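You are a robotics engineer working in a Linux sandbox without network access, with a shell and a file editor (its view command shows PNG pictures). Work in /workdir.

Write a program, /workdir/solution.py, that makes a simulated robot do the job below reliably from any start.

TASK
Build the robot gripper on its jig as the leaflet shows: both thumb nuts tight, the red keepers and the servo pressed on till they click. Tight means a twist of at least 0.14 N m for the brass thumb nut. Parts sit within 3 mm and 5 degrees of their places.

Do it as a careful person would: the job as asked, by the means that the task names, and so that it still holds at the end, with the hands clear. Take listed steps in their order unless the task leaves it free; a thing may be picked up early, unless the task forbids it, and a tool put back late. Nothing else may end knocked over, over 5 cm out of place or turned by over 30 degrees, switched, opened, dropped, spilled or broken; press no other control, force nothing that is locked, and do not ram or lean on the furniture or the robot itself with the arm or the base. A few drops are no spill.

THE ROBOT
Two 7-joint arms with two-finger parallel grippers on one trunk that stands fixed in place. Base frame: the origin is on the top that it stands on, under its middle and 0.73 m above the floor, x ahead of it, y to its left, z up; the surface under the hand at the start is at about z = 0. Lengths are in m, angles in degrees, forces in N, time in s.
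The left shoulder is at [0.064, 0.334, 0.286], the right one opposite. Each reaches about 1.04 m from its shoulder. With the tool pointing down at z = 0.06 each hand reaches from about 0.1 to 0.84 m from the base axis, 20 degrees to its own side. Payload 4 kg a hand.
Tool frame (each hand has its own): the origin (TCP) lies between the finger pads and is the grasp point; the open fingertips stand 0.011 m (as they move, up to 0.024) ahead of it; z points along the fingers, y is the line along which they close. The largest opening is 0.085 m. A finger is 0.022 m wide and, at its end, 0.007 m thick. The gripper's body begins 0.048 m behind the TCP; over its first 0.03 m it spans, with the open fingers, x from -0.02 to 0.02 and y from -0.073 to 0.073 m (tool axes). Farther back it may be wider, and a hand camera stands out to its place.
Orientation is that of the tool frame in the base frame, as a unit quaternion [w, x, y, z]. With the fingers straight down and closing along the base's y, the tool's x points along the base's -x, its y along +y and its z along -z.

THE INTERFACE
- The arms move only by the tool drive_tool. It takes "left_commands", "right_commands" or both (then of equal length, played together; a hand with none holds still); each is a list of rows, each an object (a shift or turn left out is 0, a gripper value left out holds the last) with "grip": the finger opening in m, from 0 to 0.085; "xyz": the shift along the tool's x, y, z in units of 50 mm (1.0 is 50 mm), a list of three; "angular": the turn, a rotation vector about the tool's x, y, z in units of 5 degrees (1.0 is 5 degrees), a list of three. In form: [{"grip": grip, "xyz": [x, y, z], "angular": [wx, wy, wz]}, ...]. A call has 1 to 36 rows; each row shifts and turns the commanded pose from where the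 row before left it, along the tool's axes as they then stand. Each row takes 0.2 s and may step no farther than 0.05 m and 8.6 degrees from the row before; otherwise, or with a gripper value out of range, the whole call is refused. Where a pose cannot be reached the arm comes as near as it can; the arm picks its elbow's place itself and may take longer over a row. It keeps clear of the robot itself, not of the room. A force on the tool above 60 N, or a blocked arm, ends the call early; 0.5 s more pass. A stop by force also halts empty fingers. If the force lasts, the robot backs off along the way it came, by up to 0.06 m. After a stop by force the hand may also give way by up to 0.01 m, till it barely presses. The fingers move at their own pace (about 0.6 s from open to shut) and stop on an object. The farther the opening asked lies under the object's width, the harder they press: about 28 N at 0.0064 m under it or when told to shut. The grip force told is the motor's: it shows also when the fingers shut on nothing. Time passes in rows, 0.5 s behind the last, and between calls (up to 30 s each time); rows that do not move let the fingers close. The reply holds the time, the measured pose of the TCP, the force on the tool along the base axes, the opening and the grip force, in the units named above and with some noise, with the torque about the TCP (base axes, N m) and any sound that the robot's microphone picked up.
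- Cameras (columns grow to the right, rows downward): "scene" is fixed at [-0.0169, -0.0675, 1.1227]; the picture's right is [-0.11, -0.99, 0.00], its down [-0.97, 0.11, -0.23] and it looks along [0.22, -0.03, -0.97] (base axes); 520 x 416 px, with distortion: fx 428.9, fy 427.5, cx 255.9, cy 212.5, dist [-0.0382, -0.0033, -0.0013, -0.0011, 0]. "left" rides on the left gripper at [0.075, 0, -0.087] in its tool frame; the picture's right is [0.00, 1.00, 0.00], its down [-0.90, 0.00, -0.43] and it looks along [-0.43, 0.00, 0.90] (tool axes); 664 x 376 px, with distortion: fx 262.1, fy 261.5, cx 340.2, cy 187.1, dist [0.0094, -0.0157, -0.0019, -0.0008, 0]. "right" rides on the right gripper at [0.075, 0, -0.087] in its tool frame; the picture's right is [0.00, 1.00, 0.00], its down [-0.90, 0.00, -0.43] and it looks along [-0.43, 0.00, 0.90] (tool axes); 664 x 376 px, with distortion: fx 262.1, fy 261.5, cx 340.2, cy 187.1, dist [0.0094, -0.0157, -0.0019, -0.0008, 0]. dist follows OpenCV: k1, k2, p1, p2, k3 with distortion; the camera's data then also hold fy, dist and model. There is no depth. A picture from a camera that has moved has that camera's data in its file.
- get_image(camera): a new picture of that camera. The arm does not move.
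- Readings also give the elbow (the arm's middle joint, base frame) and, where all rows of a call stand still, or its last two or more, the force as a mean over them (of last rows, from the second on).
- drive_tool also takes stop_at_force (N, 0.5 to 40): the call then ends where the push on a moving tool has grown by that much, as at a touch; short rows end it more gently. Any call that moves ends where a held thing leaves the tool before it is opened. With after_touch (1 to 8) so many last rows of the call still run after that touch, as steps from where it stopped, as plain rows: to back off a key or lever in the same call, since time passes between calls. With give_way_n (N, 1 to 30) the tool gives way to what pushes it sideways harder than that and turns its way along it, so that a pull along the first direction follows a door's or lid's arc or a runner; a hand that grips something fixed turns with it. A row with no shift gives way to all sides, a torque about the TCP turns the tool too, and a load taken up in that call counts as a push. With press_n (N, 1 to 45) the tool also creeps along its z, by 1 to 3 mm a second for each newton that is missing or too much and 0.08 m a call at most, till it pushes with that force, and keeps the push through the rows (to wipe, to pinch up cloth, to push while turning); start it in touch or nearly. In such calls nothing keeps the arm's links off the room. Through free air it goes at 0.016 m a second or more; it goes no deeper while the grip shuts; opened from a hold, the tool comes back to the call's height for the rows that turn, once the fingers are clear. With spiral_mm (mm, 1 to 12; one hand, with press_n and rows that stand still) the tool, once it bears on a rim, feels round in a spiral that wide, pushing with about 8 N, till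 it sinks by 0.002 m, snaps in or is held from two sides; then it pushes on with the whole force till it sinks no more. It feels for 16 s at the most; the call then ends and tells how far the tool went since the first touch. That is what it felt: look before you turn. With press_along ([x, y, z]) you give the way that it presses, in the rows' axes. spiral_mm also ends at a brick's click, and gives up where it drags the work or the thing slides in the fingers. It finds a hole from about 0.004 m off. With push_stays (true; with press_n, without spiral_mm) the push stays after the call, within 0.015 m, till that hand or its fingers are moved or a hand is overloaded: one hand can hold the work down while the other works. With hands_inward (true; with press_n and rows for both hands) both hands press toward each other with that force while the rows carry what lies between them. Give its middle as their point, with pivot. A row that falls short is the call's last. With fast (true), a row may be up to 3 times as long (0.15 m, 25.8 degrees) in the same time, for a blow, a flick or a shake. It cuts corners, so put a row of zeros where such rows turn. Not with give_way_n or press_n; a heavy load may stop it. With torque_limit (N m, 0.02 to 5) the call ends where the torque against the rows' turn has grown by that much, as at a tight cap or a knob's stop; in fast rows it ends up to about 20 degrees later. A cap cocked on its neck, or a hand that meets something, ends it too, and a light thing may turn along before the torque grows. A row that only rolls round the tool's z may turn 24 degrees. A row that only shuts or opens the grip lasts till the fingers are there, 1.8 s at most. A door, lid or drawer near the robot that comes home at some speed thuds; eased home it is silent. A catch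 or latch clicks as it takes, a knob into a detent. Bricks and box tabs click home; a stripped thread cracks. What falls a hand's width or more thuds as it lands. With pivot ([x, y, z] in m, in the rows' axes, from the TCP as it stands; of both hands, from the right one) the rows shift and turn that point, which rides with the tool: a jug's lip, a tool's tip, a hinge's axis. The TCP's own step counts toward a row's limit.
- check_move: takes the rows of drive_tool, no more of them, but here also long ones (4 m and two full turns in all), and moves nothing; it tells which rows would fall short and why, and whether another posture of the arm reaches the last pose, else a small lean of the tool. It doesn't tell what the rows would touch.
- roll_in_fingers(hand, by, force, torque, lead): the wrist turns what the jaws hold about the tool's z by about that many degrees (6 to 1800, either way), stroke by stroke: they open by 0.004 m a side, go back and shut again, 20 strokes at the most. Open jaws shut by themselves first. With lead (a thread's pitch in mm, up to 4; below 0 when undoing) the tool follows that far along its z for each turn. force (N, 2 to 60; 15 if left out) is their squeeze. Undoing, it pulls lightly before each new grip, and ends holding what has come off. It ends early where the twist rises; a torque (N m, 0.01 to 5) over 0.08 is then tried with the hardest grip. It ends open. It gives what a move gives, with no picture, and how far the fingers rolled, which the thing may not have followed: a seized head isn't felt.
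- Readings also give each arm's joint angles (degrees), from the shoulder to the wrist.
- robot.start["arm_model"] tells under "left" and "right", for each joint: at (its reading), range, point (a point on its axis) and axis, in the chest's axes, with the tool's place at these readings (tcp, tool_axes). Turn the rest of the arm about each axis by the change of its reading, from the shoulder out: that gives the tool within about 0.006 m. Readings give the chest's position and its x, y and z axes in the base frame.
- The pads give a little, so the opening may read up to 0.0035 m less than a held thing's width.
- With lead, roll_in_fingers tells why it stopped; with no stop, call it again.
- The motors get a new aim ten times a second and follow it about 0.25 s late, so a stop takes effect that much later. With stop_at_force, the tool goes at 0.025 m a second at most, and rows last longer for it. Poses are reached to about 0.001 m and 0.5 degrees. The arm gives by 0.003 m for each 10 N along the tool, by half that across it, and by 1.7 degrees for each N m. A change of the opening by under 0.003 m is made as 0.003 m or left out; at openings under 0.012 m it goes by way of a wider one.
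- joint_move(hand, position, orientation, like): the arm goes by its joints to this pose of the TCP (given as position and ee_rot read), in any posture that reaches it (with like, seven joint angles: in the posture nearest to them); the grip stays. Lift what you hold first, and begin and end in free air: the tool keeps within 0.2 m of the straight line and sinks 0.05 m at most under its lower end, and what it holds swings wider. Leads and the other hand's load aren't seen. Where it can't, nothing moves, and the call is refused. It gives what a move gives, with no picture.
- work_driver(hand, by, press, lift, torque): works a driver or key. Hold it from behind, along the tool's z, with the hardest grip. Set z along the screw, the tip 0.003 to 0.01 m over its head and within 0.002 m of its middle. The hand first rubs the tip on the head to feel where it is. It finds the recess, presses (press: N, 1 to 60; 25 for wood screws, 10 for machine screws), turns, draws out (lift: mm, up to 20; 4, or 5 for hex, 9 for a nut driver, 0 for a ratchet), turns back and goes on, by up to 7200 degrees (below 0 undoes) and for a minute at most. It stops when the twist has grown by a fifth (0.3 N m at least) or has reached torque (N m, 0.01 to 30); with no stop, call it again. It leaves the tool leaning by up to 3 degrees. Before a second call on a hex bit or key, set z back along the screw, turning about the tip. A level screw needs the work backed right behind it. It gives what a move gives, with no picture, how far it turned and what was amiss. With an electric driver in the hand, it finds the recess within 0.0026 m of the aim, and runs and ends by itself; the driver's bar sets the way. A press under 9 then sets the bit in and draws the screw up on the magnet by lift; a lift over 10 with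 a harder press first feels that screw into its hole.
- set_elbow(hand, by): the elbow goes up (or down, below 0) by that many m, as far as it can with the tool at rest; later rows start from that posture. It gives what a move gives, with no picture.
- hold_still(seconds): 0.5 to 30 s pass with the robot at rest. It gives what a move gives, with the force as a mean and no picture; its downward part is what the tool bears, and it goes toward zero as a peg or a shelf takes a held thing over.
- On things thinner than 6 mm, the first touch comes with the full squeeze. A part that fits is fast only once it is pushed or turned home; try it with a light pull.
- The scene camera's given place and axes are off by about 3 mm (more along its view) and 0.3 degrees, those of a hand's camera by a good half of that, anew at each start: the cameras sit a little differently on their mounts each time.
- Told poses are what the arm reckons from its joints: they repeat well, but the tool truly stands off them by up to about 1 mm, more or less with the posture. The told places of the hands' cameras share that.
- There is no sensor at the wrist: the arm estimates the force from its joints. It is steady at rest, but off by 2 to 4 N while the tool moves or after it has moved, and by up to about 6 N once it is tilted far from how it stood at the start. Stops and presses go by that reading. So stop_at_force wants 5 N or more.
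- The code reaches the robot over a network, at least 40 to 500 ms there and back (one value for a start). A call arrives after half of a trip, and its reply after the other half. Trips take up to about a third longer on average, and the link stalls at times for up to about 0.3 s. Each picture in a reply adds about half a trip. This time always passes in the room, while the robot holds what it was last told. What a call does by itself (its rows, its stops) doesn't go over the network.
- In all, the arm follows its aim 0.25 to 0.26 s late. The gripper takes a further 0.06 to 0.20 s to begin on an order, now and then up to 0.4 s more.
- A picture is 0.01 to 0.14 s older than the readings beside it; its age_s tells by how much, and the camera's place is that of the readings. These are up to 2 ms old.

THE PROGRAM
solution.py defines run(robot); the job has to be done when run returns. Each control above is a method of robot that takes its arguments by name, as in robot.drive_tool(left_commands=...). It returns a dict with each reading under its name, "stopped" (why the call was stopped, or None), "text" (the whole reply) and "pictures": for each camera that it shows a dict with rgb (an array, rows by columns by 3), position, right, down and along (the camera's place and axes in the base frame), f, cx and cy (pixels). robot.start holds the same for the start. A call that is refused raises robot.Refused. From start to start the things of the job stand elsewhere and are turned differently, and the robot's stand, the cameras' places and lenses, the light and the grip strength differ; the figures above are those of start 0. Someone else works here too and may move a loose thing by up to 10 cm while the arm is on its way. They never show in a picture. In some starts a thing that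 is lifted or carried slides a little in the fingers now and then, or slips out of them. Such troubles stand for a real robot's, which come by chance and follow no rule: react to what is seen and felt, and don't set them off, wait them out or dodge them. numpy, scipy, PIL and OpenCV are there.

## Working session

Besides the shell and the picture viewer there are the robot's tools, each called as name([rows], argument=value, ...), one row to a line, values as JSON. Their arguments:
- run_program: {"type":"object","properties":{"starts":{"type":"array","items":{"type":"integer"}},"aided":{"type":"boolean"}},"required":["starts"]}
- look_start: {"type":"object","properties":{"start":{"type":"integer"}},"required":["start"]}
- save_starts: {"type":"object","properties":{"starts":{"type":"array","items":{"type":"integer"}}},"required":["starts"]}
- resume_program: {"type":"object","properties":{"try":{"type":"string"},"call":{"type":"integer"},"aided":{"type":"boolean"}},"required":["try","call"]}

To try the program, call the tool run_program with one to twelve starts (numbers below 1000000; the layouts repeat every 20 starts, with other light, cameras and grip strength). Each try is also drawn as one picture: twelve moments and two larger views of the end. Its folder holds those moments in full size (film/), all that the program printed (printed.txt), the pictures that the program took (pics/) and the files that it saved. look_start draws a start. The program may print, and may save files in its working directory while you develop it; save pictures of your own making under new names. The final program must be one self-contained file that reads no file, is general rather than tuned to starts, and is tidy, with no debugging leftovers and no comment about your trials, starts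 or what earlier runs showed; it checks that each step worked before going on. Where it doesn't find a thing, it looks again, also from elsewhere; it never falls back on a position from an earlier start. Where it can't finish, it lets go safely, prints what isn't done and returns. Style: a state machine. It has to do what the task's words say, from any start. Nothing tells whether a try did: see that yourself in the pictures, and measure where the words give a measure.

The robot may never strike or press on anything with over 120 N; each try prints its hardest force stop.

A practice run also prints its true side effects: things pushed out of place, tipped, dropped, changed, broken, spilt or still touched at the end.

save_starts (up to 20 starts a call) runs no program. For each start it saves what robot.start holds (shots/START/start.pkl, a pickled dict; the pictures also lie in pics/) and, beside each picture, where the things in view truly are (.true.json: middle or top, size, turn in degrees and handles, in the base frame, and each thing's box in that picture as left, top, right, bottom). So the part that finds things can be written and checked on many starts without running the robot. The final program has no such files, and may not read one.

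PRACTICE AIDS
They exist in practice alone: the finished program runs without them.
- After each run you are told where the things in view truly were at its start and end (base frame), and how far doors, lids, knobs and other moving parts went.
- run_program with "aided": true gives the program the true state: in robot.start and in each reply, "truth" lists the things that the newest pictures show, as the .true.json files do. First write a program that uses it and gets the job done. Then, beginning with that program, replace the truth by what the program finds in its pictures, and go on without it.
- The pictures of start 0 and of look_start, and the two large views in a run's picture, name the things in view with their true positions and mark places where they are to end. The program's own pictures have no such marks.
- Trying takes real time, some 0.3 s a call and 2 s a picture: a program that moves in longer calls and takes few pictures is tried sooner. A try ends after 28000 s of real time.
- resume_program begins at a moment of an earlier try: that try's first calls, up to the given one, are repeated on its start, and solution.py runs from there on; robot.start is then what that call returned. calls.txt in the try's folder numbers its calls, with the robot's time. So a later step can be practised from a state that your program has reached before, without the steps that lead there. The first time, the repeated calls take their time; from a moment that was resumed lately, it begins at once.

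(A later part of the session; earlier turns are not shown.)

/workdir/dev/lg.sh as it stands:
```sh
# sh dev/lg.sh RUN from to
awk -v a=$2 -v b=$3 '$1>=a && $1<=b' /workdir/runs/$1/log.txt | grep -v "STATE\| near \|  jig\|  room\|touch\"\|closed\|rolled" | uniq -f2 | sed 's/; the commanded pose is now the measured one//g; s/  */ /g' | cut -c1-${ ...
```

```bash
cd /workdir; sh dev/lg.sh 023_start3 0 900 150 | grep -v "^[0-9.]* move\|^[0-9.]* drive" | head -150
```

```text
0 0s STRAIGHTEN right [ 15.2 7. 42.4 98.6 -4.9 76.3 -151.9]
5 20s now [ 2.3 5.3 2.6 121.7 -0.7 26.7 60.6] False
45 79s STRAIGHTEN right [ 51.4 12.4 14.2 107. -3.6 60.8 -125.7]
48 122s now [ 4.1 5.2 4.7 121.7 -1.7 26.8 62. ] False
48 122s plan cover plate left move cost 9.36 w 28.00 40.00 hold [-23.7 0. 4.9] [-0.34 0. -0.94] at [198. 64. 35.] roll 1 to [505. 298. 28.] 42
56 141s part cover plate ([208.9 51.3 15.8] tilt 0.00) score 0.57 (true-est [-0.9 -0.3 0.2] tilt 0)
56 141s plan thumb nut left move cost 4.65 w 19.96 31.96 hold [-0.1 0.1 6.1] [-0.04 0.03 -1. ] at [258. -63. 38.] roll 2 to [489. 295. 31.] 23
62 158s part thumb nut ([255.4 -67.8 15.9] tilt 19.63) score 0.71 (true-est [-0.4 -0.2 1.1] tilt 20)
62 158s plan thumb nut left move cost 4.90 w 19.96 31.96 hold [-0.2 0.4 6.3] [-0.1 0.17 -0.98] at [261. -65. 39.] roll 32 to [490. 292. 30.] 39
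68 174s held 0.65 d [-0.43 0.14 -0.45] rot [ 0.88 0.66 -0.43] open 20.50
71 181s ! drive_tool {'stopped': 'stopped in row 15 (left hand): the held thing left the tool', 'stopped in row 15 (left hand)': 'the held thing left 
71 181s TROUBLE stopped in row 15 (left hand): the held thing left the tool
82 193s part thumb nut ([365.8 110.9 7. ] tilt 0.00) score 0.79 (true-est [-0.8 0.1 -0. ] tilt 0)
82 193s plan cover plate left move cost 7.71 w 28.00 40.00 hold [-23.8 0. 4.7] [-0.34 0. -0.94] at [199. 64. 35.] roll 1 to [505. 298. 27.] 42
88 204s part cover plate ([208.7 51.2 15.8] tilt 0.00) score 0.56 (true-est [-0.7 -0.2 0.2] tilt 0)
88 204s plan cover plate left move cost 6.95 w 28.00 40.00 hold [-23.8 0. 4.7] [-0.34 0. -0.94] at [199. 64. 35.] roll 1 to [505. 298. 27.] 42
92 216s held 0.49 d [-0.36 0.33 -0.09] rot [-0.26 -0.25 -0.12] open 28.10
95 221s ! drive_tool {'stopped': 'stopped in row 4 (left hand): the held thing left the tool', 'stopped in row 4 (left hand)': 'the held thing left th
95 221s TROUBLE stopped in row 4 (left hand): the held thing left the tool
105 230s part cover plate ([203. 61.9 15.8] tilt 0.00) score 0.61 (true-est [-1. 0.1 0.2] tilt 0)
105 230s plan cover plate left move cost 8.05 w 28.80 40.80 hold [-22.4 0.1 6.7] [-0.5 0. -0.87] at [196. 70. 35.] roll 2 to [497. 331. 28.] 38
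111 240s part cover plate ([202.7 62. 15.8] tilt 0.00) score 0.59 (true-est [-0.7 0. 0.2] tilt 0)
111 240s plan cover plate left move cost 7.74 w 28.80 40.80 hold [-22.4 0.1 6.8] [-0.5 0. -0.87] at [196. 70. 35.] roll 2 to [497. 330. 28.] 38
115 252s held 0.44 d [ 0.21 0.09 -0.17] rot [ 0.5 -0.17 0.98] open 28.10
119 263s held 0.50 d [ 0.02 -0.19 -0.34] rot [ 0.09 -0.07 -0.13] open 28.10
125 271s part cover plate ([499.8 319.5 7.8] tilt 0.00) score 0.60 (true-est [-0.8 -0.5 0.2] tilt 0)
125 271s plan blue-dot finger left move cost 5.71 w 18.38 30.38 hold [43. 1.2 2. ] [-0. -0. -1.] at [312. 62. 34.] roll 41 to [473. 477. 27.] 105
131 281s part blue-dot finger ([315.5 61.6 22.6] tilt 0.00) score 0.76 (true-est [-0.5 -0.6 0.4] tilt 0)
131 281s plan blue-dot finger left move cost 5.08 w 18.38 30.38 hold [43. 1.2 2. ] [ 0. 0. -1.] at [313. 63. 34.] roll 41 to [473. 477. 27.] 105
135 292s held 0.60 d [-0.33 -0.89 0.83] rot [-0.77 -0.54 0.06] open 18.20
139 301s held 0.56 d [ 0.32 -0.01 -0.09] rot [-0.33 0.04 0.06] open 18.20
145 309s part blue-dot finger ([477.7 475.7 14.6] tilt 0.00) score 0.76 (true-est [-0.7 -0.7 0.4] tilt 0)
145 309s plan palm plate left mount cost 10.32 w 56.00 68.00 hold [-0.5 0. 4.7] [-0.34 0. -0.94] at [230. 224. 35.] roll -7 to [270. -46. 31.] 18
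151 320s part palm plate ([224.9 219.9 33. ] tilt 0.00) score 0.78 (true-est [ 0.1 -0.9 -0. ] tilt 0)
151 320s plan palm plate left mount cost 8.98 w 56.00 68.00 hold [-0.4 0. 4.8] [-0.34 0. -0.94] at [229. 224. 36.] roll -7 to [270. -46. 32.] 18
156 330s held 0.64 d [-0.35 0.16 -0.2 ] rot [-0.29 -0.01 0.21] open 56.10
160 340s held 0.59 d [ 0.33 -0.61 -0.18] rot [ 0.02 -0.09 -0.08] open 56.10
164 347s short palm plate 0.80 [-0.01 -0.37 0.81] 0.20 [-0.2 1. 2. ]
169 353s inspect palm plate 0.83 [0.15 0.06 1.08] [ 0.03 -0.06 0.11] (true-est [-0.5 0.1 0.3] tilt 0)
169 353s plan wrist stub left mount cost 8.62 w 24.00 36.00 hold [-48. 0. 1.2] [ 0. 0. -1.] at [ 203. -174. 35.] roll -9 to [270. 8. 45.] -147
175 358s part wrist stub ([ 211.3 -188.6 14.6] tilt 1.94) score 0.77 (true-est [-0.3 0.6 -0.6] tilt 4)
175 358s plan wrist stub left mount cost 8.21 w 24.00 36.00 hold [-48. 0. 1.2] [ 0. 0. -1.] at [ 205. -174. 35.] roll -9 to [270. 8. 45.] -147
179 367s held 0.76 d [ 0.16 -0.42 0.28] rot [ 1.3 0.12 -0.1 ] open 23.80
182 371s ! drive_tool {'heard': 'thud'}
182 371s TESTDROP wrist stub [ 215.1 -156.9 114.8]
183 373s TROUBLE test drop
195 393s part wrist stub ([ 202.5 -188.1 14.7] tilt 3.00) score 0.74 (true-est [ 0.5 0.1 -0.7] tilt 5)
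195 393s plan wrist stub left mount cost 10.51 w 24.00 36.00 hold [-48. 0. 1.2] [ 0. 0. -1.] at [ 196. -173. 34.] roll -10 to [270. 8. 45.] -147
203 410s part wrist stub ([ 203.7 -188.1 14.2] tilt 2.81) score 0.77 (true-est [-0.7 0.1 -0.2] tilt 5)
203 410s plan wrist stub left mount cost 8.67 w 24.00 36.00 hold [-48. 0. 1.2] [ 0. 0. -1.] at [ 197. -173. 34.] roll -10 to [270. 8. 45.] -147
207 418s held 0.76 d [ 0.35 -0.16 0.01] rot [1.59 0.14 0.2 ] open 23.80
210 426s TESTDROP wrist stub [269.7 7.7 114. ]
211 428s TROUBLE test drop
221 438s part wrist stub ([284.4 4.6 29. ] tilt 172.54) score 0.57 (true-est [-1.4 0.4 1. ] tilt 173)
221 438s plan wrist stub left move cost 53.97 w 24.00 36.00 hold [-25.2 0. 8. ] [-0.07 -0. 1. ] at [242. 5. 46.] roll -99 to [314. 475. 102.] 16
227 454s part wrist stub ([284.1 4.5 29.5] tilt 172.87) score 0.60 (true-est [-1.1 0.5 0.5] tilt 173)
227 454s plan wrist stub left move cost 55.10 w 24.00 36.00 hold [-31.2 -0. 8.3] [-0.06 -0. 1. ] at [248. 5. 46.] roll 84 to [396. 469. 96.] -142
233 475s part wrist stub ([283.8 4.6 29.5] tilt 172.54) score 0.57 (true-est [-0.8 0.4 0.5] tilt 173)
233 475s FLIPPED (true-est [-0.8 0.4 0.5] tilt 173)
233 475s plan wrist stub left move cost 53.99 w 24.00 36.00 hold [-31.2 -0. 8.2] [-0.05 0. 1. ] at [247. 4. 46.] roll 84 to [396. 457. 95.] -139
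237 488s held 0.64 d [ 0.36 -0.14 -0.03] rot [-0.04 0.37 -0.23] open 24.10
239 490s ! check_move {'left hand would fall short': 'row 29 (row 29: joint 4 at its end (1 is at the shoulder); short by 0.023 m and 12.0 degrees; an
240 493s ! set_elbow {'left hand out of reach, approached as far as the arm can': 'row 1'}
240 493s CANNOT FOLLOW
244 517s ! drive_tool {'stopped': 'stopped in row 25 (left hand): the arm was blocked (upper arm on something outside)', 'the left upper arm leant on 
244 517s TROUBLE stopped in row 25 (left hand): the arm was blocked (upper arm on something outside)
245 518s ! drive_tool {'the left upper arm leant on something, up to 510 N': '', 'hardest press of base, trunk or arm so far': '510 N', 'stops so far'
247 521s ! drive_tool {'stopped': 'stopped in row 3 (left hand): the arm was blocked (upper arm on something outside)', 'the left upper arm leant on s
247 521s TROUBLE stopped in row 3 (left hand): the arm was blocked (upper arm on something outside)
248 523s ! drive_tool {'the left upper arm leant on something, up to 368 N': '', 'hardest press of base, trunk or arm so far': '515 N', 'stops so far'
250 526s ! drive_tool {'stopped': 'stopped in row 4 (left hand): the arm was blocked (upper arm on something outside)', 'the left upper arm leant on s
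250 526s TROUBLE stopped in row 4 (left hand): the arm was blocked (upper arm on something outside)
251 527s ! drive_tool {'the left upper arm leant on something, up to 362 N': '', 'hardest press of base, trunk or arm so far': '515 N', 'stops so far'
253 530s ! drive_tool {'stopped': 'stopped in row 4 (left hand): the arm was blocked (upper arm on something outside)', 'the left upper arm leant on s
253 530s TROUBLE stopped in row 4 (left hand): the arm was blocked (upper arm on something outside)
254 531s ! drive_tool {'the left upper arm leant on something, up to 313 N': '', 'hardest press of base, trunk or arm so far': '515 N', 'stops so far'
256 534s ! drive_tool {'stopped': 'stopped in row 4 (left hand): the arm was blocked (upper arm on something outside)', 'the left upper arm leant on s
256 534s TROUBLE stopped in row 4 (left hand): the arm was blocked (upper arm on something outside)
257 536s ! drive_tool {'the left upper arm leant on something, up to 272 N': '', 'hardest press of base, trunk or arm so far': '515 N', 'stops so far'
259 539s ! drive_tool {'stopped': 'stopped in row 6 (left hand): the arm was blocked (upper arm on something outside)', 'the left upper arm leant on s
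259 539s TROUBLE stopped in row 6 (left hand): the arm was blocked (upper arm on something outside)
260 546s ! drive_tool {'stopped': 'stopped in row 2 (left hand): the arm was blocked (upper arm on something outside)', 'the left upper arm leant on s
262 549s ! drive_tool {'stopped': 'stopped in row 6 (left hand): the arm was blocked (upper arm on something outside)', 'the left upper arm leant on s
262 549s TROUBLE stopped in row 6 (left hand): the arm was blocked (upper arm on something outside)
263 552s ! drive_tool {'the left upper arm leant on something, up to 382 N': '', 'hardest press of base, trunk or arm so far': '515 N', 'stops so far'
265 555s ! drive_tool {'stopped': 'stopped in row 5 (left hand): the arm was blocked (upper arm on something outside)', 'the left upper arm leant on s
265 555s TROUBLE stopped in row 5 (left hand): the arm was blocked (upper arm on something outside)
266 556s ! drive_tool {'the left upper arm leant on something, up to 285 N': '', 'hardest press of base, trunk or arm so far': '515 N', 'stops so far'
268 559s ! drive_tool {'stopped': 'stopped in row 4 (left hand): the arm was blocked (upper arm on something outside)', 'the left upper arm leant on s
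268 559s TROUBLE stopped in row 4 (left hand): the arm was blocked (upper arm on something outside)
269 561s ! drive_tool {'the left upper arm leant on something, up to 304 N': '', 'hardest press of base, trunk or arm so far': '515 N', 'stops so far'
271 564s ! drive_tool {'stopped': 'stopped in row 6 (left hand): the arm was blocked (upper arm on something outside)', 'the left upper arm leant on s
271 564s TROUBLE stopped in row 6 (left hand): the arm was blocked (upper arm on something outside)
272 567s ! drive_tool {'stopped': 'stopped in row 2 (left hand): the arm was blocked (upper arm on something outside)', 'the left upper arm leant on s
274 570s ! drive_tool {'stopped': 'stopped in row 5 (left hand): the arm was blocked (upper arm on something outside)', 'the left upper arm leant on s
274 570s TROUBLE stopped in row 5 (left hand): the arm was blocked (upper arm on something outside)
275 571s ! drive_tool {'the left upper arm leant on something, up to 285 N': '', 'hardest press of base, trunk or arm so far': '515 N', 'stops so far'
277 574s ! drive_tool {'stopped': 'stopped in row 5 (left hand): the arm was blocked (upper arm on something outside)', 'the left upper arm leant on s
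277 574s TROUBLE stopped in row 5 (left hand): the arm was blocked (upper arm on something outside)
278 577s ! drive_tool {'stopped': 'stopped in row 2 (left hand): the arm was blocked (upper arm on something outside)', 'the left upper arm leant on s
280 589s ! drive_tool {'stopped': 'stopped in row 7 (left hand): the arm was blocked (upper arm on something outside)', 'the left upper arm leant on s
280 589s TROUBLE stopped in row 7 (left hand): the arm was blocked (upper arm on something outside)
281 592s ! drive_tool {'the left upper arm leant on something, up to 398 N': '', 'hardest press of base, trunk or arm so far': '515 N', 'stops so far'
282 592s ! check_move {'left hand would fall short': 'row 20, 21, 22, 23, 24, 25, 26, 27, 28, 29, 30 (row 20: joint 2, 6, 7 at its end (1 is at the sh
283 596s ! set_elbow {'stopped': 'stopped (left hand): the arm was blocked (upper arm on something outside)', 'left hand out of reach, approached as f
284 596s ! check_move {'left hand would fall short': 'row 20, 21, 22, 23, 24, 25, 26, 27, 28, 29, 30 (row 20: joint 2, 6, 7 at its end (1 is at the sh
284 596s CANNOT FOLLOW
285 596s ! check_move {'left hand would fall short': 'row 19, 20, 21, 22, 23, 24, 25, 26, 27, 28, 29, 30 (row 19: joint 4, 6, 7 at its end (1 is at th
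285 596s CANNOT FOLLOW
287 600s ! drive_tool {'stopped': 'stopped in row 3 (left hand): the arm was blocked (upper arm on something outside)', 'the left upper arm leant on s
287 600s TROUBLE stopped in row 3 (left hand): the arm was blocked (upper arm on something outside)
288 601s ! drive_tool {'the left upper arm leant on something, up to 45 N': '', 'hardest press of base, trunk or arm so far': '515 N', 'stops so far':
290 605s ! drive_tool {'stopped': 'stopped in row 2 (left hand): the arm was blocked (upper arm on something outside)', 'the left upper arm leant on s
290 605s TROUBLE stopped in row 2 (left hand): the arm was blocked (upper arm on something outside)
291 606s ! drive_tool {'the left upper arm leant on something, up to 50 N': '', 'hardest press of base, trunk or arm so far': '515 N', 'stops so far':
293 610s ! drive_tool {'stopped': 'stopped in row 2 (left hand): the arm was blocked (upper arm on something outside)', 'the left upper arm leant on s
293 610s TROUBLE stopped in row 2 (left hand): the arm was blocked (upper arm on something outside)
294 611s ! drive_tool {'hardest press of base, trunk or arm so far': '515 N', 'stops so far': 20}
295 611s ! check_move {'left hand would fall short': 'row 20, 21, 22, 23, 24, 25, 26, 27, 28, 29, 30 (row 20: joint 2, 6 at its end (1 is at the shoul
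296 614s ! set_elbow {'left hand out of reach, approached as far as the arm can': 'row 1', 'hardest press of base, trunk or arm so far': '515 N', 'sto
296 614s CANNOT FOLLOW
297 614s ! check_move {'left hand would fall short': 'row 23, 24, 25, 26 (row 23: joint 4, 6 at its end (1 is at the shoulder); short by 0.004 m and 4
297 614s CANNOT FOLLOW
298 614s ! check_move {'left hand would fall short': 'row 19, 20, 21, 22, 23, 24, 25, 26, 27, 28, 29, 30 (row 19: joint 2, 6 at its end (1 is at the s
298 614s CANNOT FOLLOW
299 614s ! check_move {'left hand would fall short': 'row 14, 15, 16, 17, 18, 19, 20, 21, 22, 23, 24, 25, 26, 27, 28, 29, 30 (row 14: joint 4, 5 at it
299 614s CANNOT FOLLOW
300 614s ! check_move {'left hand would fall short': 'row 21, 22, 23, 24, 25, 26, 27, 28, 29, 30 (row 21: joint 2, 6 at its end (1 is at the shoulder)
301 620s ! set_elbow {'left hand out of reach, approached as far as the arm can': 'row 1', 'hardest press of base, trunk or arm so far': '515 N', 'sto
301 620s CANNOT FOLLOW
303 629s ! drive_tool {'hardest press of base, trunk or arm so far': '515 N', 'stops so far': 20}
306 645s held 0.57 d [1.23 0.58 0.76] rot [-0.22 0.32 0.27] open 23.80
307 648s ! drive_tool {'hardest press of base, trunk or arm so far': '515 N', 'stops so far': 20}
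312 653s part wrist stub ([417.5 465.5 61. ] tilt 90.00) score 0.59 (true-est [-1.5 -1.5 -0. ] tilt 90)
312 653s plan wrist stub left move cost 15.02 w 24.00 36.00 hold [-49.2 0. 4.1] [-0.87 -0. -0.5 ] at [423. 475. 97.] roll -20 to [410. 470. 28.] -163
314 670s ! drive_tool {'hardest press of base, trunk or arm so far': '515 N', 'stops so far': 20}
319 680s part wrist stub ([416.2 463.9 61. ] tilt 90.00) score 0.61 (true-est [-0.2 0.1 0. ] tilt 90)
319 680s plan wrist stub left move cost 13.78 w 24.00 36.00 hold [-49.2 0. 4.1] [-0.87 -0. -0.5 ] at [422. 473. 97.] roll -20 to [410. 470. 28.] -163
320 688s ! drive_tool {'hardest press of base, trunk or arm so far': '515 N', 'stops so far': 20}
323 693s held 0.59 d [ 0.08 0.29 -0.24] rot [ 0.3 -0.62 0.22] open 24.10
324 695s ! drive_tool {'hardest press of base, trunk or arm so far': '515 N', 'stops so far': 20}
327 702s held 0.58 d [ 0.68 0.12 -0.17] rot [-0.18 0.56 -0.2 ] open 23.80
328 704s ! drive_tool {'hardest press of base, trunk or arm so far': '515 N', 'stops so far': 20}
333 710s part wrist stub ([394.4 501.4 8.9] tilt 7.34) score 0.66 (true-est [-0.4 -2.4 1.1] tilt 12)
333 710s plan wrist stub left mount cost 2.05 w 24.00 36.00 hold [-48. 0. 1.8] [ 0. 0. -1.] at [405. 487. 28.] roll 76 to [270. 8. 46.] 33
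335 718s ! drive_tool {'hardest press of base, trunk or arm so far': '515 N', 'stops so far': 20}
339 720s part wrist stub ([394.7 499.2 10.5] tilt 10.35) score 0.67 (true-est [-0.7 -0.2 -0.5] tilt 12)
339 720s plan wrist stub left mount cost 0.47 w 24.00 36.00 hold [-48. 0. 1.4] [ 0. 0. -1.] at [406. 486. 30.] roll 81 to [270. 8. 46.] 33
340 723s ! drive_tool {'hardest press of base, trunk or arm so far': '515 N', 'stops so far': 20}
343 728s held 0.71 d [ 0.08 -0.81 -0.36] rot [ 0.14 0.77 -0.26] open 24.10
```

```bash
cd /workdir; cat src/f_arm.py; cat dev/rv.py; cat dev/trace.py | head -120
```

```text
# ---------------------------------------------------------------- the arms

class Interrupted(Exception):
    """A move ended early, or fell short, where that was not meant to happen."""


class NoWay(Interrupted):
    """A move was not begun, since the arm cannot get there or not without touching something."""


class Arm:
    """One arm with its hand and camera."""
    UPPER_ARM, FOREARM, HAND = 421.0, 314.0, 309.5
    NEWTONS_PER_MM, EASY_ROLL = 2.4, 60

    def __init__(self, robot, side, readings):
        self.robot, self.side, self.readings = robot, side, readings
        self.sign = 1 if side == "left" else -1
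        points = robot.start["arm_model"][side]["point"]
        self.shoulder = 1000 * np.add(robot.start["chest position"], [*points[0][:2], points[1][2]])
        self.camera_error, self.easing, self.clicked = np.eye(4), [], False

    def read(self, name):
        return np.array(self.readings[f"{self.side}_{name}"], float)

    @property
    def tool(self):
        return pose(1000 * self.read("position"), Rotation.from_quat(np.roll(self.read("ee_rot"), -1)).as_matrix())

    @property
    def opening(self):
        return float(np.clip(1000 * self.read("opening"), 0, WIDEST))

    @property
    def grips(self):
        return self.opening > 2 and self.read("gripper_force") > 3

    def call(self, control, **arguments):
        reply = getattr(self.robot, control)(**arguments)
        self.readings.update(reply)
        self.clicked |= any(sound in str(reply.get("heard")) for sound in ("snap", "click"))
        return reply

    def look(self):
        return View(self.robot.get_image(camera=self.side)["pictures"][self.side], self)

    def handy(self, points, within):
        """Whether points lie so near the middle of the arm's reach."""
        return np.abs(np.linalg.norm((points - self.shoulder)[..., :2], axis=-1) - 475) < within

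    def links(self, position, direction):
        """The upper arm and the forearm, with the elbow up, for a tool at this place."""
        span = position - self.HAND * direction - self.shoulder
        reach, along = np.clip(np.linalg.norm(span), 150, self.UPPER_ARM + self.FOREARM - 1), unit(span)
        out = (self.UPPER_ARM ** 2 - self.FOREARM ** 2 + reach ** 2) / (2 * reach)
        upper = along * out + unit(Z - along * along[2]) * np.sqrt(self.UPPER_ARM ** 2 - out ** 2)
        return upper, span - upper

    def roll(self, tool):
        """The angle of the last joint."""
        hinge = unit(np.cross(self.links(tool[:3, 3], tool[:3, 2])[1], tool[:3, 2]))
        return -bearing((-hinge @ tool[:3, 1], hinge @ tool[:3, 0]))

    def wound(self):
        """The present roll, counted on past half a turn where the last joint has gone there."""
        joint = self.sign * self.read("joint angles")[6]
        return joint + wrap(self.roll(self.tool) - joint)

    def with_roll(self, position, direction, roll):
        y = -turn(direction, roll) @ unit(np.cross(self.links(position, direction)[1], direction))
        return pose(position, np.column_stack([np.cross(y, direction), y, direction]))

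    def strain(self, tool):
        """Zero for an easy pose, more toward the ends of the joints, infinite beyond them."""
        upper, fore = self.links(tool[:3, 3], tool[:3, 2])
        reach, bend = np.linalg.norm(upper + fore), angle(fore, tool[:3, 2])
        spare = np.array([(reach - 249) / 40, (715 - reach) / 60, (112 - bend) / 10, (bend - 12) / 10,
                          (166 - abs(self.roll(tool))) / 40])
        return np.inf if spare.min() < 0 else 3 * float(np.sum(np.maximum(1 - spare, 0) ** 2))

    def arc(self, start, goal, step, tucks):
        """Poses that swing the wrist round the shoulder and roll the hand the way its joint allows.

        `tucks` tells for either end whether to go by way of an upright hand at a middling reach.
        """
        def polar(tool):
            span = tool[:3, 3] - self.HAND * tool[:3, 2] - self.shoulder
            return np.array([np.hypot(*span[:2]), bearing(span), tool[2, 3], self.roll(tool), *tool[:3, 2]])

        first, last = polar(start), polar(goal)
        first[3] = self.wound()
        tucked = [np.array([np.clip(end[0], 300, 380), *end[1:4], *-Z]) for end in itertools.compress((first, last), tucks)]
        stations, path = [first], []
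        for a, b in zip([first] + tucked, tucked + [last]):
            out, swing, rise, roll = (b - a)[:4]
            length = np.linalg.norm([out, np.radians(swing) * max(a[0], b[0]), rise])
            count = int(max(length, 6 * np.hypot(roll - swing, angle(a[4:], b[4:]))) / step) + 1
            stations += list(np.linspace(a, b, count + 1)[1:])
        for radius, heading, height, roll, *direction in stations:
            position = self.shoulder + turn(Z, heading) @ X * radius + self.HAND * unit(direction)
            path.append(self.with_roll(np.append(position[:2], height), unit(direction), roll))
        return path

    def rows(self, path, step, swing=8.4):
        rows, now = [], self.tool
        for goal in path:
            start, count = now, int(max(np.divide(gap(now, goal), (step, swing)))) + 1
            for i in range(1, count + 1):
                change, now = inverse(now) @ blend(start, goal, i / count), blend(start, goal, i / count)
                rows.append({"xyz": (change[:3, 3] / 50).tolist(),
                             "angular": (turn_vector(change[:3, :3]) / 5).tolist()})
        return rows

    def drive(self, rows, **limits):
        """Plays rows, after taking off any push that the last move has left on."""
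        rows, self.easing = self.easing + rows, []
        for first in range(0, len(rows), 36):
            reply = self.call("drive_tool", **{f"{self.side}_commands": rows[first:first + 36]}, **limits)
            if reply["stopped"]:
                break
        return reply

    def can_follow(self, path):
        corners = [path[i] for i in np.unique(np.linspace(0, len(path) - 1, 30).round().astype(int))]
        reply = self.robot.check_move(**{f"{self.side}_commands": self.rows(corners, 2000, 360)})
        return "fall short" not in reply["text"]

    def raise_elbow(self):
        """Tells whether the elbow has gone anywhere."""
        before = self.read("elbow")
        self.call("set_elbow", hand=self.side, by=0.3)
        return np.linalg.norm(self.read("elbow") - before) > 0.01

    def move(self, *path, step=49, opening=None):
        """Goes through free air along these poses, after setting the jaws if an opening is given."""
        jaws = [] if opening is None or abs(opening - self.opening) < 1 else [{"grip": opening / 1000}]
        reply = self.drive(jaws + self.rows(path, step) + [{}])
        if reply["stopped"] or (path and max(gap(self.tool, path[-1])) > 8):
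            raise Interrupted(reply["stopped"] or "the arm fell short")

    def settle(self, goal, point=(0, 0, 20)):
        """Goes to a pose close by, and corrects for as long as that brings the tool nearer."""
        for _ in range(3):
            self.move(goal, step=20)
            distance, twist = gap(self.tool, goal, point)
            if distance < 0.35 and twist < 0.4:
                break

    def feel(self, goal, force, step=5):
        """Goes slowly toward a pose, till something pushes back; tells how far short it stopped."""
        way = unit(goal[:3, 3] - self.tool[:3, 3])
        stopped = self.drive(self.rows([goal], step), stop_at_force=force)["stopped"]
        short = float(way @ (goal[:3, 3] - self.tool[:3, 3]))
        if short > 1 and not stopped:
            self.easing = self.rows([shifted(self.tool, -short * way)], 20) + [{}]
        return short

    def push(self, force, rows, **options):
        """Plays rows while pressing straight down."""
        reply = self.drive(rows, press_n=force, press_along=(-self.tool[2, :3]).tolist(), **options)
        self.easing = self.rows([shifted(self.tool, force / self.NEWTONS_PER_MM * Z)], 20) + [{}]
        return reply

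    def grip(self, opening):
        self.drive([{"grip": opening / 1000}, {}])

    def clasp(self, width):
        """Shuts the jaws on a thing. Wide jaws first feel for it, since their tips would go on into the table."""
        if width > 40:
            self.grip(width - 8)
        if width <= 40 or self.grips:
            self.grip(0)

    def parking(self):
        position = self.shoulder * [1, 1, 0] + turn(Z, 56 * self.sign) @ [330, 0, 260]
        return self.with_roll(position, -Z, np.clip(self.wound(), -130, 130))

    def contorted(self):
        """Whether the shoulder or the wrist has flipped, or the elbow leans farther than the roll draws it."""
        tool, joints = self.tool, self.read("joint angles")
        upper, fore = self.links(tool[:3, 3], tool[:3, 2])
        axis, elbow = unit(upper + fore), 1000 * self.read("elbow") - self.shoulder
        lean = bearing((np.cross(axis, upper) @ np.cross(axis, elbow), np.cross(upper, elbow) @ axis))
        return (abs(joints[0] + self.sign * bearing(axis)) > 100 or joints[5] < 0
                or abs(lean + 0.3 * (self.wound() - self.sign * self.EASY_ROLL)) > 38)

    def poise(self, roll):
        """A pose high in free air, where the hand swings little as the arm changes its posture."""
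        direction = unit(X - 2 * Z)
        return self.with_roll(self.shoulder + (290, 0, 230) + self.HAND * direction, direction, roll)

    def straighten(self):
        """Goes from one poise to another, by the joints and into the posture with the elbow up."""
        goal = self.poise(self.sign * self.EASY_ROLL)
        self.call("joint_move", hand=self.side, position=(goal[:3, 3] / 1000).tolist(),
                  orientation=np.roll(Rotation.from_matrix(goal[:3, :3]).as_quat(), 1).tolist(),
                  like=[0, 5, 0, 120, 0, 28, self.EASY_ROLL])
from env import *
def calls(run):
    f=open(f'/workdir/runs/{run}/calls.pkl','rb'); L=[]
    while True:
        try: L.append(pickle.load(f))
        except EOFError: return L
def tool_of(r,s): return pose(1000*np.array(r[s+'_position']),Rotation.from_quat(np.roll(r[s+'_ee_rot'],-1)).as_matrix())
class Run:
    def __init__(s,run):
        s.run=run; s.L=calls(run); s.hands={k:FakeHand(k) for k in('left','right')}; s.rd=[]; rd={}
        for name,k,r in s.L:
            if isinstance(r,dict): rd={**rd,**r}
            s.rd.append(rd)
        s.cks=sorted(int(f.split('ck')[-1][:-4]) for f in glob.glob(f'/workdir/runs/{run}/ck*.pkl'))
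        s.lines=open(f'/workdir/runs/{run}/log.txt').read().splitlines(); s.off=int(s.lines[0].split()[0])
        s.pics=[i+s.off for i,c in enumerate(s.L) if c[0]=='get_image']
    def state(s,n): return [l.split()[3] for l in s.lines if ' STATE ' in l and int(l.split()[0])<n][-1]
    def ck(s,n): return load(f'/workdir/runs/{s.run}/ck{max([c for c in s.cks if c<n] or s.cks[:1])}.pkl')
    def world(s,n,W):
        d=s.ck(n)
        for p,q in zip(W.parts,d['parts']): p.pose,p.mounted,p.fixed=q
        W.jig.pose=W.trays.pose=W.rests.pose=d['jig']; W.leaflet.pose=d['leaflet']; W.table=TableMap.__new__(TableMap); W.table.__dict__=d['plan']; W.walls=W.table.walls()
        for h,e in zip(s.hands.values(),d['err']): h.camera_error=e
        return W
    def view(s,n):
        i=n-s.off; name,k,r=s.L[i]; side=k['camera']; h=s.hands[side]; h.tool=tool_of(s.rd[i],side); h.opening=float(np.clip(1000*s.rd[i][side+'_opening'],0,85))
        d=dict(r['pictures'][side]); F=sorted(glob.glob(f'/workdir/runs/{s.run}/pics/*.png'),key=lambda f:int(os.path.basename(f).split('_')[0])); f=F[len(F)-len(s.pics)+s.pics.index(n)]; assert side in f
        d['rgb']=cv2.imread(f)[:,:,::-1]; v=View(d,h); v.name=f'{n}{side[0]}'; v.truth=r.get('truth'); return v
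import pickle, time, traceback, resource
np.set_printoptions(suppress=True,precision=2,linewidth=200)
RESUME=None; LOGNAME='log.txt'; SAVE=True
class T_: n=0; clock=0; f=None; truth={}; t0=time.process_time()
TRUE={'palm plate':'white palm plate','blue-dot finger':'blue-dot gripper finger','yellow-dot finger':'yellow-dot gripper finger','wrist stub':'aluminium wrist stub','red keeper':'red pin keeper','cover plate':'white cover plate','thumb nut':'brass thumb nut','servo':'black servo'}
def fmt_(x):
    if isinstance(x,(float,np.floating)): return f'{x:.2f}'
    if isinstance(x,tuple): return '('+' '.join(map(fmt_,x))+')'
    return str(x)
def log(*a):
    if T_.f is None: T_.f=open(LOGNAME,'w')
    print(f'{T_.n} {T_.clock:.0f}s',*map(fmt_,a),*([time.strftime('%H:%M'),resource.getrusage(0).ru_maxrss//1024] if a[0]=='STATE' and a[1]=='choose' else []),file=T_.f,flush=True)
def true_of(part):
    L=[t for t in T_.truth if t['name']==TRUE.get(part.kind.name,part.kind.name)]
    if not L or part.pose is None: return [(t['centre'],t['tilt']) for t in L]
    t=min(L,key=lambda t:np.linalg.norm(1000*np.array(t['centre'])-part.centre)); return 'true-est',np.round(1000*np.array(t['centre'])-part.centre,1),'tilt',t['tilt']
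def log_part(p): log('part',p.kind.name,None if p.pose is None else (np.round(p.centre,1),'tilt',tilt(p.pose)),'score',getattr(p,'score',None),true_of(p))
def log_plan(p): log('plan',p.part.kind.name,p.arm.side,'mount' if p.mounting else 'move','cost',p.cost,'w',p.width,p.opening,'hold',np.round(apply(p.hold,(0,0,fingertip(p.width))),1),p.hold[:3,2],'at',np.round(p.pick[:3,3]),'roll',round(p.arm.roll(p.pick)),'to',np.round((p.target@p.hold)[:3,3]),round(p.arm.roll(p.target@p.hold)))
def log_held(plan,fit,exp):
    R=plan.arm.tool[:3,:3]; c=fit.shape.centre
    log('held',fit.score,'d',R.T@(apply(fit.pose,c)-apply(exp,c)),'rot',R.T@turn_vector(fit.pose[:3,:3]@exp[:3,:3].T),'open',plan.arm.opening)
AIM=0; LADDER=False
def aim_error(m):
    if not AIM or m.plan.misses: return m.goal
    if not hasattr(m.plan,'err'): m.plan.err=turn(Z,np.random.uniform(0,360))@X*np.random.uniform(.6,1)*AIM; log('AIMERR',m.plan.err)
    return shifted(m.goal,m.plan.err)
def nut_truth(arm,part):
    if not T_.truth: return ''
    arm.look(); return [(t['centre'][2],t['yaw']) for t in T_.truth if 'nut' in t['name'] and np.linalg.norm(1000*np.array(t['centre'])-part.centre)<20]
def ladder(m):
    part=m.place.parts[-3]; arm,tool=m.planner.overhead(part); v=m.views_from([(arm,tool,WIDEST)])[0]; seat=m.place.jig_in(v)@part.seat
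    g=pose(seat[:3,3]+(8.7+fingertip(20))*Z,tool[:3,:3]); arm.move(shifted(g,15*Z),opening=30)
    for tq in (0.22,0.3,0.4,0.5,0.7,1.0,1.5):
        arm.feel(pose(g[:3,3],arm.tool[:3,:3]),8); r=arm.call("roll_in_fingers",hand=arm.side,by=200,torque=tq,lead=0.2); log('LADDER',tq,nut_truth(arm,part),arm.tool[:3,3]-g[:3,3])
        if 'torque' not in str(r['stopped']): break
    arm.move(shifted(arm.tool,60*Z))
def checkpoint(m):
    P=m.place
    if SAVE and P.table: pickle.dump(dict(parts=[(p.pose,p.mounted,p.fixed) for p in P.parts],jig=P.jig.pose,leaflet=P.leaflet.pose,plan=P.table.__dict__,err=[a.camera_error for a in m.arms],start={k:v for k,v in m.arms[0].readings.items() if k!='pictures'}),open(f'ck{T_.n}.pkl','wb'))
def restore(m,d):
    P=m.place
    for p,q in zip(P.parts,d['parts']): p.pose,p.mounted,p.fixed=q
    P.jig.pose=P.trays.pose=P.rests.pose=d['jig']; P.leaflet.pose=d['leaflet']; P.table=TableMap.__new__(TableMap); P.table.__dict__=d['plan']; P.walls=P.table.walls(); m.surveys=1
    for a,e in zip(m.arms,d['err']): a.camera_error=e
class Rec_:
    def __init__(s,r):
        s.r=r; s.start=dict(r.start); s.Refused=r.Refused; s.f=open('calls.pkl','wb') if SAVE else None; s.put('start',{},r.start)
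    def put(s,name,k,r):
        if not s.f: return
        if isinstance(r,dict): r={**r,'pictures':{c:{a:b for a,b in p.items() if a!='rgb'} for c,p in (r.get('pictures') or {}).items()}}
        pickle.dump((name,k,r),s.f); s.f.flush()
    def __getattr__(s,name):
        def call(**k):
            T_.n+=1
            try: r=getattr(s.r,name)(**k)
            except s.Refused as e: s.put(name,k,str(e)); log('REFUSED',name,str(e)); raise
            s.put(name,k,r); T_.clock=r.get('clock',T_.clock)
            if name=='get_image': T_.truth=r.get('truth') or []
            ex={a:b for a,b in r.items() if a[:5] not in('left_','chest') and a[:6]!='right_' and a not in('text','truth','pictures','clock','every row is in reach') and b is not None and 'joints allow' not in a}
            if ex and name!='get_image': log('  !',name,str(ex).replace('the force on the tool changed by as much as was asked; the commanded pose now lies on the row\'s line, as far along as the tool got','touch')[:400])
            return r
        return call
def run(robot):
    r=Rec_(robot)
    try:
        if RESUME:
            d=pickle.load(open(RESUME,'rb')); r.start={**d['start'],**r.start}; m=Assembler(r); restore(m,d); T_.n=int(RESUME.split('ck')[-1][:-4])
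        else: m=Assembler(r)
        T_.m=m; m.run()
        if LADDER and m.place.next_part() is None and np.random.rand()<LADDER: ladder(m)
    except Exception: log(traceback.format_exc()); raise
    finally: log('END cpu',time.process_time()-T_.t0)
```

```bash
cd /workdir; ls runs/023_start3 | head -30; awk '$1>=236 && $1<=246' runs/023_start3/log.txt | cut -c1-700; grep -n -i "wall" runs/023_start3/*.txt | head; cat src/g_workplace.py
```

```text
calls.pkl
calls.txt
ck105.pkl
ck125.pkl
ck145.pkl
ck169.pkl
ck184.pkl
ck195.pkl
ck212.pkl
ck221.pkl
ck227.pkl
ck312.pkl
ck333.pkl
ck356.pkl
ck45.pkl
ck56.pkl
ck73.pkl
ck82.pkl
ck96.pkl
film
film.png
log.txt
pics
printed.txt
solution.py
236 488s closed 24.10 24.00 (0.09 0.31) 38.7
237 488s   near 0.64 far 0.64 (0.10 0.17)
237 488s held 0.64 d [ 0.36 -0.14 -0.03] rot [-0.04  0.37 -0.23] open 24.10
238 490s STATE put_aside
239 490s   ! check_move {'left hand would fall short': 'row 29 (row 29: joint 4 at its end (1 is at the shoulder); short by 0.023 m and 12.0 degrees; another posture of the arm reaches the last pose)'}
240 493s   ! set_elbow {'left hand out of reach, approached as far as the arm can': 'row 1'}
240 493s CANNOT FOLLOW
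244 517s   ! drive_tool {'stopped': 'stopped in row 25 (left hand): the arm was blocked (upper arm on something outside); the commanded pose is now the measured one', 'the left upper arm leant on something, up to 463 N': '', 'hardest press of base, trunk or arm so far': '462 N', 'stops so far': 1, 'stopped in row 25 (left hand)': 'the arm was blocked (upper arm on something outside); the commanded pose is now the measure
244 517s TROUBLE stopped in row 25 (left hand): the arm was blocked (upper arm on something outside); the commanded pose is now the measured one
244 517s STATE recover
245 518s   ! drive_tool {'the left upper arm leant on something, up to 510 N': '', 'hardest press of base, trunk or arm so far': '510 N', 'stops so far': 1}
245 518s STATE put_aside


# ---------------------------------------------------------------- the workplace

class Workplace:
    """What is known of the table and of everything on it."""
    SURE, FAIR = 0.52, 0.33

    def __init__(self, shoulders):
        self.parts = [Part(kind, seat) for kind, seat in leaflet_steps()]
        self.jig = Body(Shape(jig_solids(), 1, 2))
        self.trays, self.rests = Body(Shape(tray_solids(), 2, 3)), Body(Shape(rest_solids(), 1, 3))
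        self.leaflet = Body(Shape(leaflet_solids(), 6, 12))
        posts = [Solid(circle(x, y, 55), 0, z + 60, "grey") for x, y, z in shoulders]
        self.trunk = Body(Shape(posts + [Solid(circle(0, 0, 58), 0, 600, "grey")], 8, 12), np.eye(4))
        self.table, self.walls = None, Body(None)

    def next_part(self):
        return next((part for part in self.parts if not part.fixed), None)

    def loose(self):
        return [part for part in self.parts if part.pose is not None and not part.mounted]

    def missing(self):
        return [part for part in self.parts if part.pose is None]

    def lacks(self, kind):
        return [part for part in self.missing() if part.kind is kind]

    def bodies(self, but=()):
        bodies = [self.jig, self.trays, self.rests, self.leaflet, self.trunk, self.walls] + self.parts
        return [body for body in bodies if body.pose is not None and body not in but]

    def cloud(self, but=(), near=None):
        """Points on all that the hand may not touch; low ones only where they lie near a point."""
        points = np.vstack([body.cloud for body in self.bodies(but)])
        points = points[points[:, 2] > 1]
        if near is not None:
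            points = points[np.linalg.norm(points[:, :2] - near[:2], axis=1) < np.clip(5 * points[:, 2], 130, 400)]
        return points

    def screens(self, point, but=()):
        """The bodies that may hide something at this point from a camera."""
        return [body for body in self.parts + [self.rests, self.leaflet] if body.pose is not None and body not in but
                and np.linalg.norm(body.centre - point) < body.shape.radius + 70]

    def neighbours(self, body, within, but):
        """The loose parts that lie within some distance of a body, as seen from above, the nearest first."""
        outline = cKDTree(body.cloud[:, :2])
        distances = {part: outline.query(part.cloud[:, :2], distance_upper_bound=within)[0].min()
                     for part in self.loose() if part is not but}
        return sorted((part for part in distances if distances[part] < within), key=distances.get)

    def find_bench(self, views):
        """Finds the jig with its trays, the leaflet and the wall, and calibrates the cameras on the way."""
        table, plates = TableMap(views), jig_solids()[:1] + tray_solids()
        found = table.locate([plate.rings[0] for plate in plates])
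        if found is None:
            return False
        bench = Body(Shape(jig_solids() + tray_solids(), 2, 3))
        bench.pose = Fit(bench.shape, shifted(found, 8 * Z), views, slack=(9, 9, 1e-3, 1e-3, 1e-3, 3),
                         reaches=(12, 8, 5, 3)).pose
        if min(calibrate(bench, views), calibrate(bench, views)) < 4:
            return False
        self.jig.pose = self.trays.pose = self.rests.pose = bench.pose
        self.table, self.walls = table, table.walls()
        found = table.locate([rectangle(-96, 96, -210, 210)])
        if found is not None:
            guess = found @ flat_pose(0, 0, 0, 0 if found[:3, 0] @ found[:3, 3] > 0 else 180) @ pose((-96, 0, 0))
            self.leaflet.pose = Fit(self.leaflet.shape, guess, views, slack=(4, 4, 1e-3, 1e-3, 1e-3, 1)).pose
        return True

    def find_parts(self, views):
        """Looks for the missing parts in what the known ones leave unexplained."""
        kinds, doubtful = dict.fromkeys(part.kind for part in self.missing()), []
        for upright in (True, False):
            for kind in kinds:
                patches = [blob for view in views if self.lacks(kind)
                           for blob in blobs(kind, view, self.unexplained(view)) if self.on_table(blob[2])]
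                for _, view, middle, radius in sorted(patches, key=lambda blob: blob[0])[:30]:
                    if self.lacks(kind) and all(np.linalg.norm(part.centre - middle) > 12 for part in self.loose()):
                        ups = kind.ups[:1] if upright else kind.ups[1:]
                        fit = sighting(kind, views, view, middle, radius, ups, self.screens(middle))
                        if fit and fit.score > self.SURE and tilt(kind.facing(fit.pose)) < 50:
                            self.claim(kind, fit)
                        elif fit and fit.score > self.FAIR:
                            doubtful.append((tilt(kind.facing(fit.pose)) / 2000 - fit.score, kind, fit))
        for _, kind, fit in sorted(doubtful, key=lambda item: item[0]):
            self.claim(kind, fit)

    def unexplained(self, view):
        hulls = [body.cloud for body in self.parts + [self.leaflet] if body.pose is not None]
        hulls += [np.vstack([np.insert(post.rings[0], 2, z, 1) for z in (0, 0.6 * view.eye[2, 3])])
                  for post in self.trunk.shape.solids]
        return view.open & ndimage.binary_erosion(view.beside(hulls), iterations=2)

    def on_table(self, point):
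        return np.all((point[:2] > self.table.spots.min(0)[:2]) & (point[:2] < self.table.spots.max(0)[:2]))

    def claim(self, kind, fit):
        """Gives a missing part the pose of a fit, unless no part could lie there. A new one comes from its rest."""
        shape, rests = kind.shape, self.rests.cloud
        inner = apply(fit.pose, shape.face_points[:200] - 2 * shape.face_normals[:200])
        taken = any(body.shape.contains(apply(inverse(body.pose), inner)).mean() > 0.1
                    for body in self.screens(inner.mean(0)))
        lacking = self.lacks(kind)
        if lacking and not taken and fit.in_sight > 0.5 and -6 < apply(fit.pose, shape.corners)[:, 2].min() < 65:
            if lacking[0].former is None:
                lacking[0].former = pose(rests[np.linalg.norm(rests - inner.mean(0), axis=1).argmin()])
            lacking[0].found_at(self.rested(keyed(kind, fit)).pose)
            lacking[0].score = fit.score  # DEV

    def rested(self, fit):
        """The part of a fit laid level on what is under it, where it can stand so and that suits the pictures."""
        shape, centre = fit.shape, apply(fit.pose, fit.shape.centre)
        up = max(np.vstack([fit.pose[:3, :3].T, -fit.pose[:3, :3].T]), key=lambda axis: axis[2])
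        level = turned(fit.pose, turn_between(up, Z), centre)
        points = apply(level, shape.face_points)
        sole = points[points[:, 2] < points[:, 2].min() + 0.3]
        if cv2.pointPolygonTest(cv2.convexHull(np.float32(sole[:, :2])), centre[:2], True) < -1.5:
            return fit
        under = apply(inverse(self.jig.pose), sole)[:, :2]
        floor = max([body.pose[2, 3] + solid.z1 for body in (self.jig, self.trays, self.rests)
                     for solid in body.shape.solids if solid.covers(under).mean() > 0.2], default=0)
        sight = centre - np.mean([view.eye[:3, 3] for view in fit.views], axis=0)
        level = shifted(level, sight / sight[2] * (floor - points[:, 2].min()))
        props = np.vstack([body.cloud for body in (self.jig, self.trays, *fit.others)])
        propped = cKDTree(props[props[:, 2] > floor + 1.5]).query(apply(fit.pose, shape.cloud))[0].min() < 3.5
        if np.abs(apply(level, shape.corners) - apply(fit.pose, shape.corners)).max() < 3 + 120 / shape.radius:
            flat = Fit(shape, level, fit.views, fit.others, (5, 5, 1e-3, 1e-3, 1e-3, 5), None, (4, 3, 2, 1.5), 300)
            if flat.score > fit.score - (0.04 if propped else 0.1):
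                return flat
        return fit

    def refit(self, part, views):
        """Measures a part anew in close views; it counts as missing if they do not show it there."""
        fit = Fit(part.shape, part.pose, views, self.screens(part.centre, [part]), (6, 6, 6, 20, 20, 20),
                  reaches=(12, 8, 5, 3, 2, 1.5))
        fit = polished(part.kind, fit)
        part.score = fit.score  # DEV
        if fit.score > 0.42 and fit.in_sight > 0.5:
            part.found_at(self.rested(keyed(part.kind, fit, part.pose[:3, 2] if part.tried else None)).pose)
        else:
            part.lose()

    def refit_seated(self, part, seat, view):
        """Measures how high and how level a part stands on its pins; tells whether the view shows it there."""
        part.pose = shifted(seat, (0 if part.driven else part.kind.standing) * Z)
        fit = Fit(part.shape, part.pose, [view], self.screens(part.centre, [part]), (0.3, 0.3, 5, 3, 3, 0.5),
                  reaches=(12, 8, 5, 3, 2, 1.5))
        log('inspect', part.kind.name, fit.score, apply(fit.pose, part.shape.centre) - apply(seat, part.shape.centre), turn_vector(fit.pose[:3, :3] @ seat[:3, :3].T), true_of(part))  # DEV
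        part.pose = keyed(part.kind, fit, Z).pose
        return fit.score > 0.42 and part.rise_over(seat) < part.kind.standing + SEATED

    def refresh(self, views, but=()):
        """Forgets the loose parts that the views show to be gone from their places."""
        for part in self.loose():
            near = best_views(part.shape, part.pose, views)
            if part not in but and near and near[0].scale_at(part.centre) > 0.7:
                fit = Fit(part.shape, part.pose, near, self.screens(part.centre, [part]), (3, 3, 3, 3, 3, 3), most=200)
                if fit.in_sight > 0.75 and fit.score < 0.25:
                    log('gone', part.kind.name, part.centre, fit.score, fit.in_sight)  # DEV
                    part.lose()

    def jig_in(self, view):
        """The jig's pose as one close view shows it, which takes in the arm's small error at that place."""
        fit = Fit(self.assembly(), self.jig.pose, [view], self.loose(), (2, 2, 1.5, 0.1, 0.1, 0.3), most=2500)
        log('  jig', fit.edges, fit.pose[:3, 3] - self.jig.pose[:3, 3], turn_vector(fit.pose[:3, :3] @ self.jig.pose[:3, :3].T))  # DEV
        return fit.pose

    def assembly(self):
        """The jig with what is mounted on it, as one shape."""
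        solids = jig_solids()
        for part in self.parts:
            if part.fixed:
                solids += [solid.moved(part.seat) for solid in part.shape.solids]
        return Shape(solids, 0.8, 2)
```

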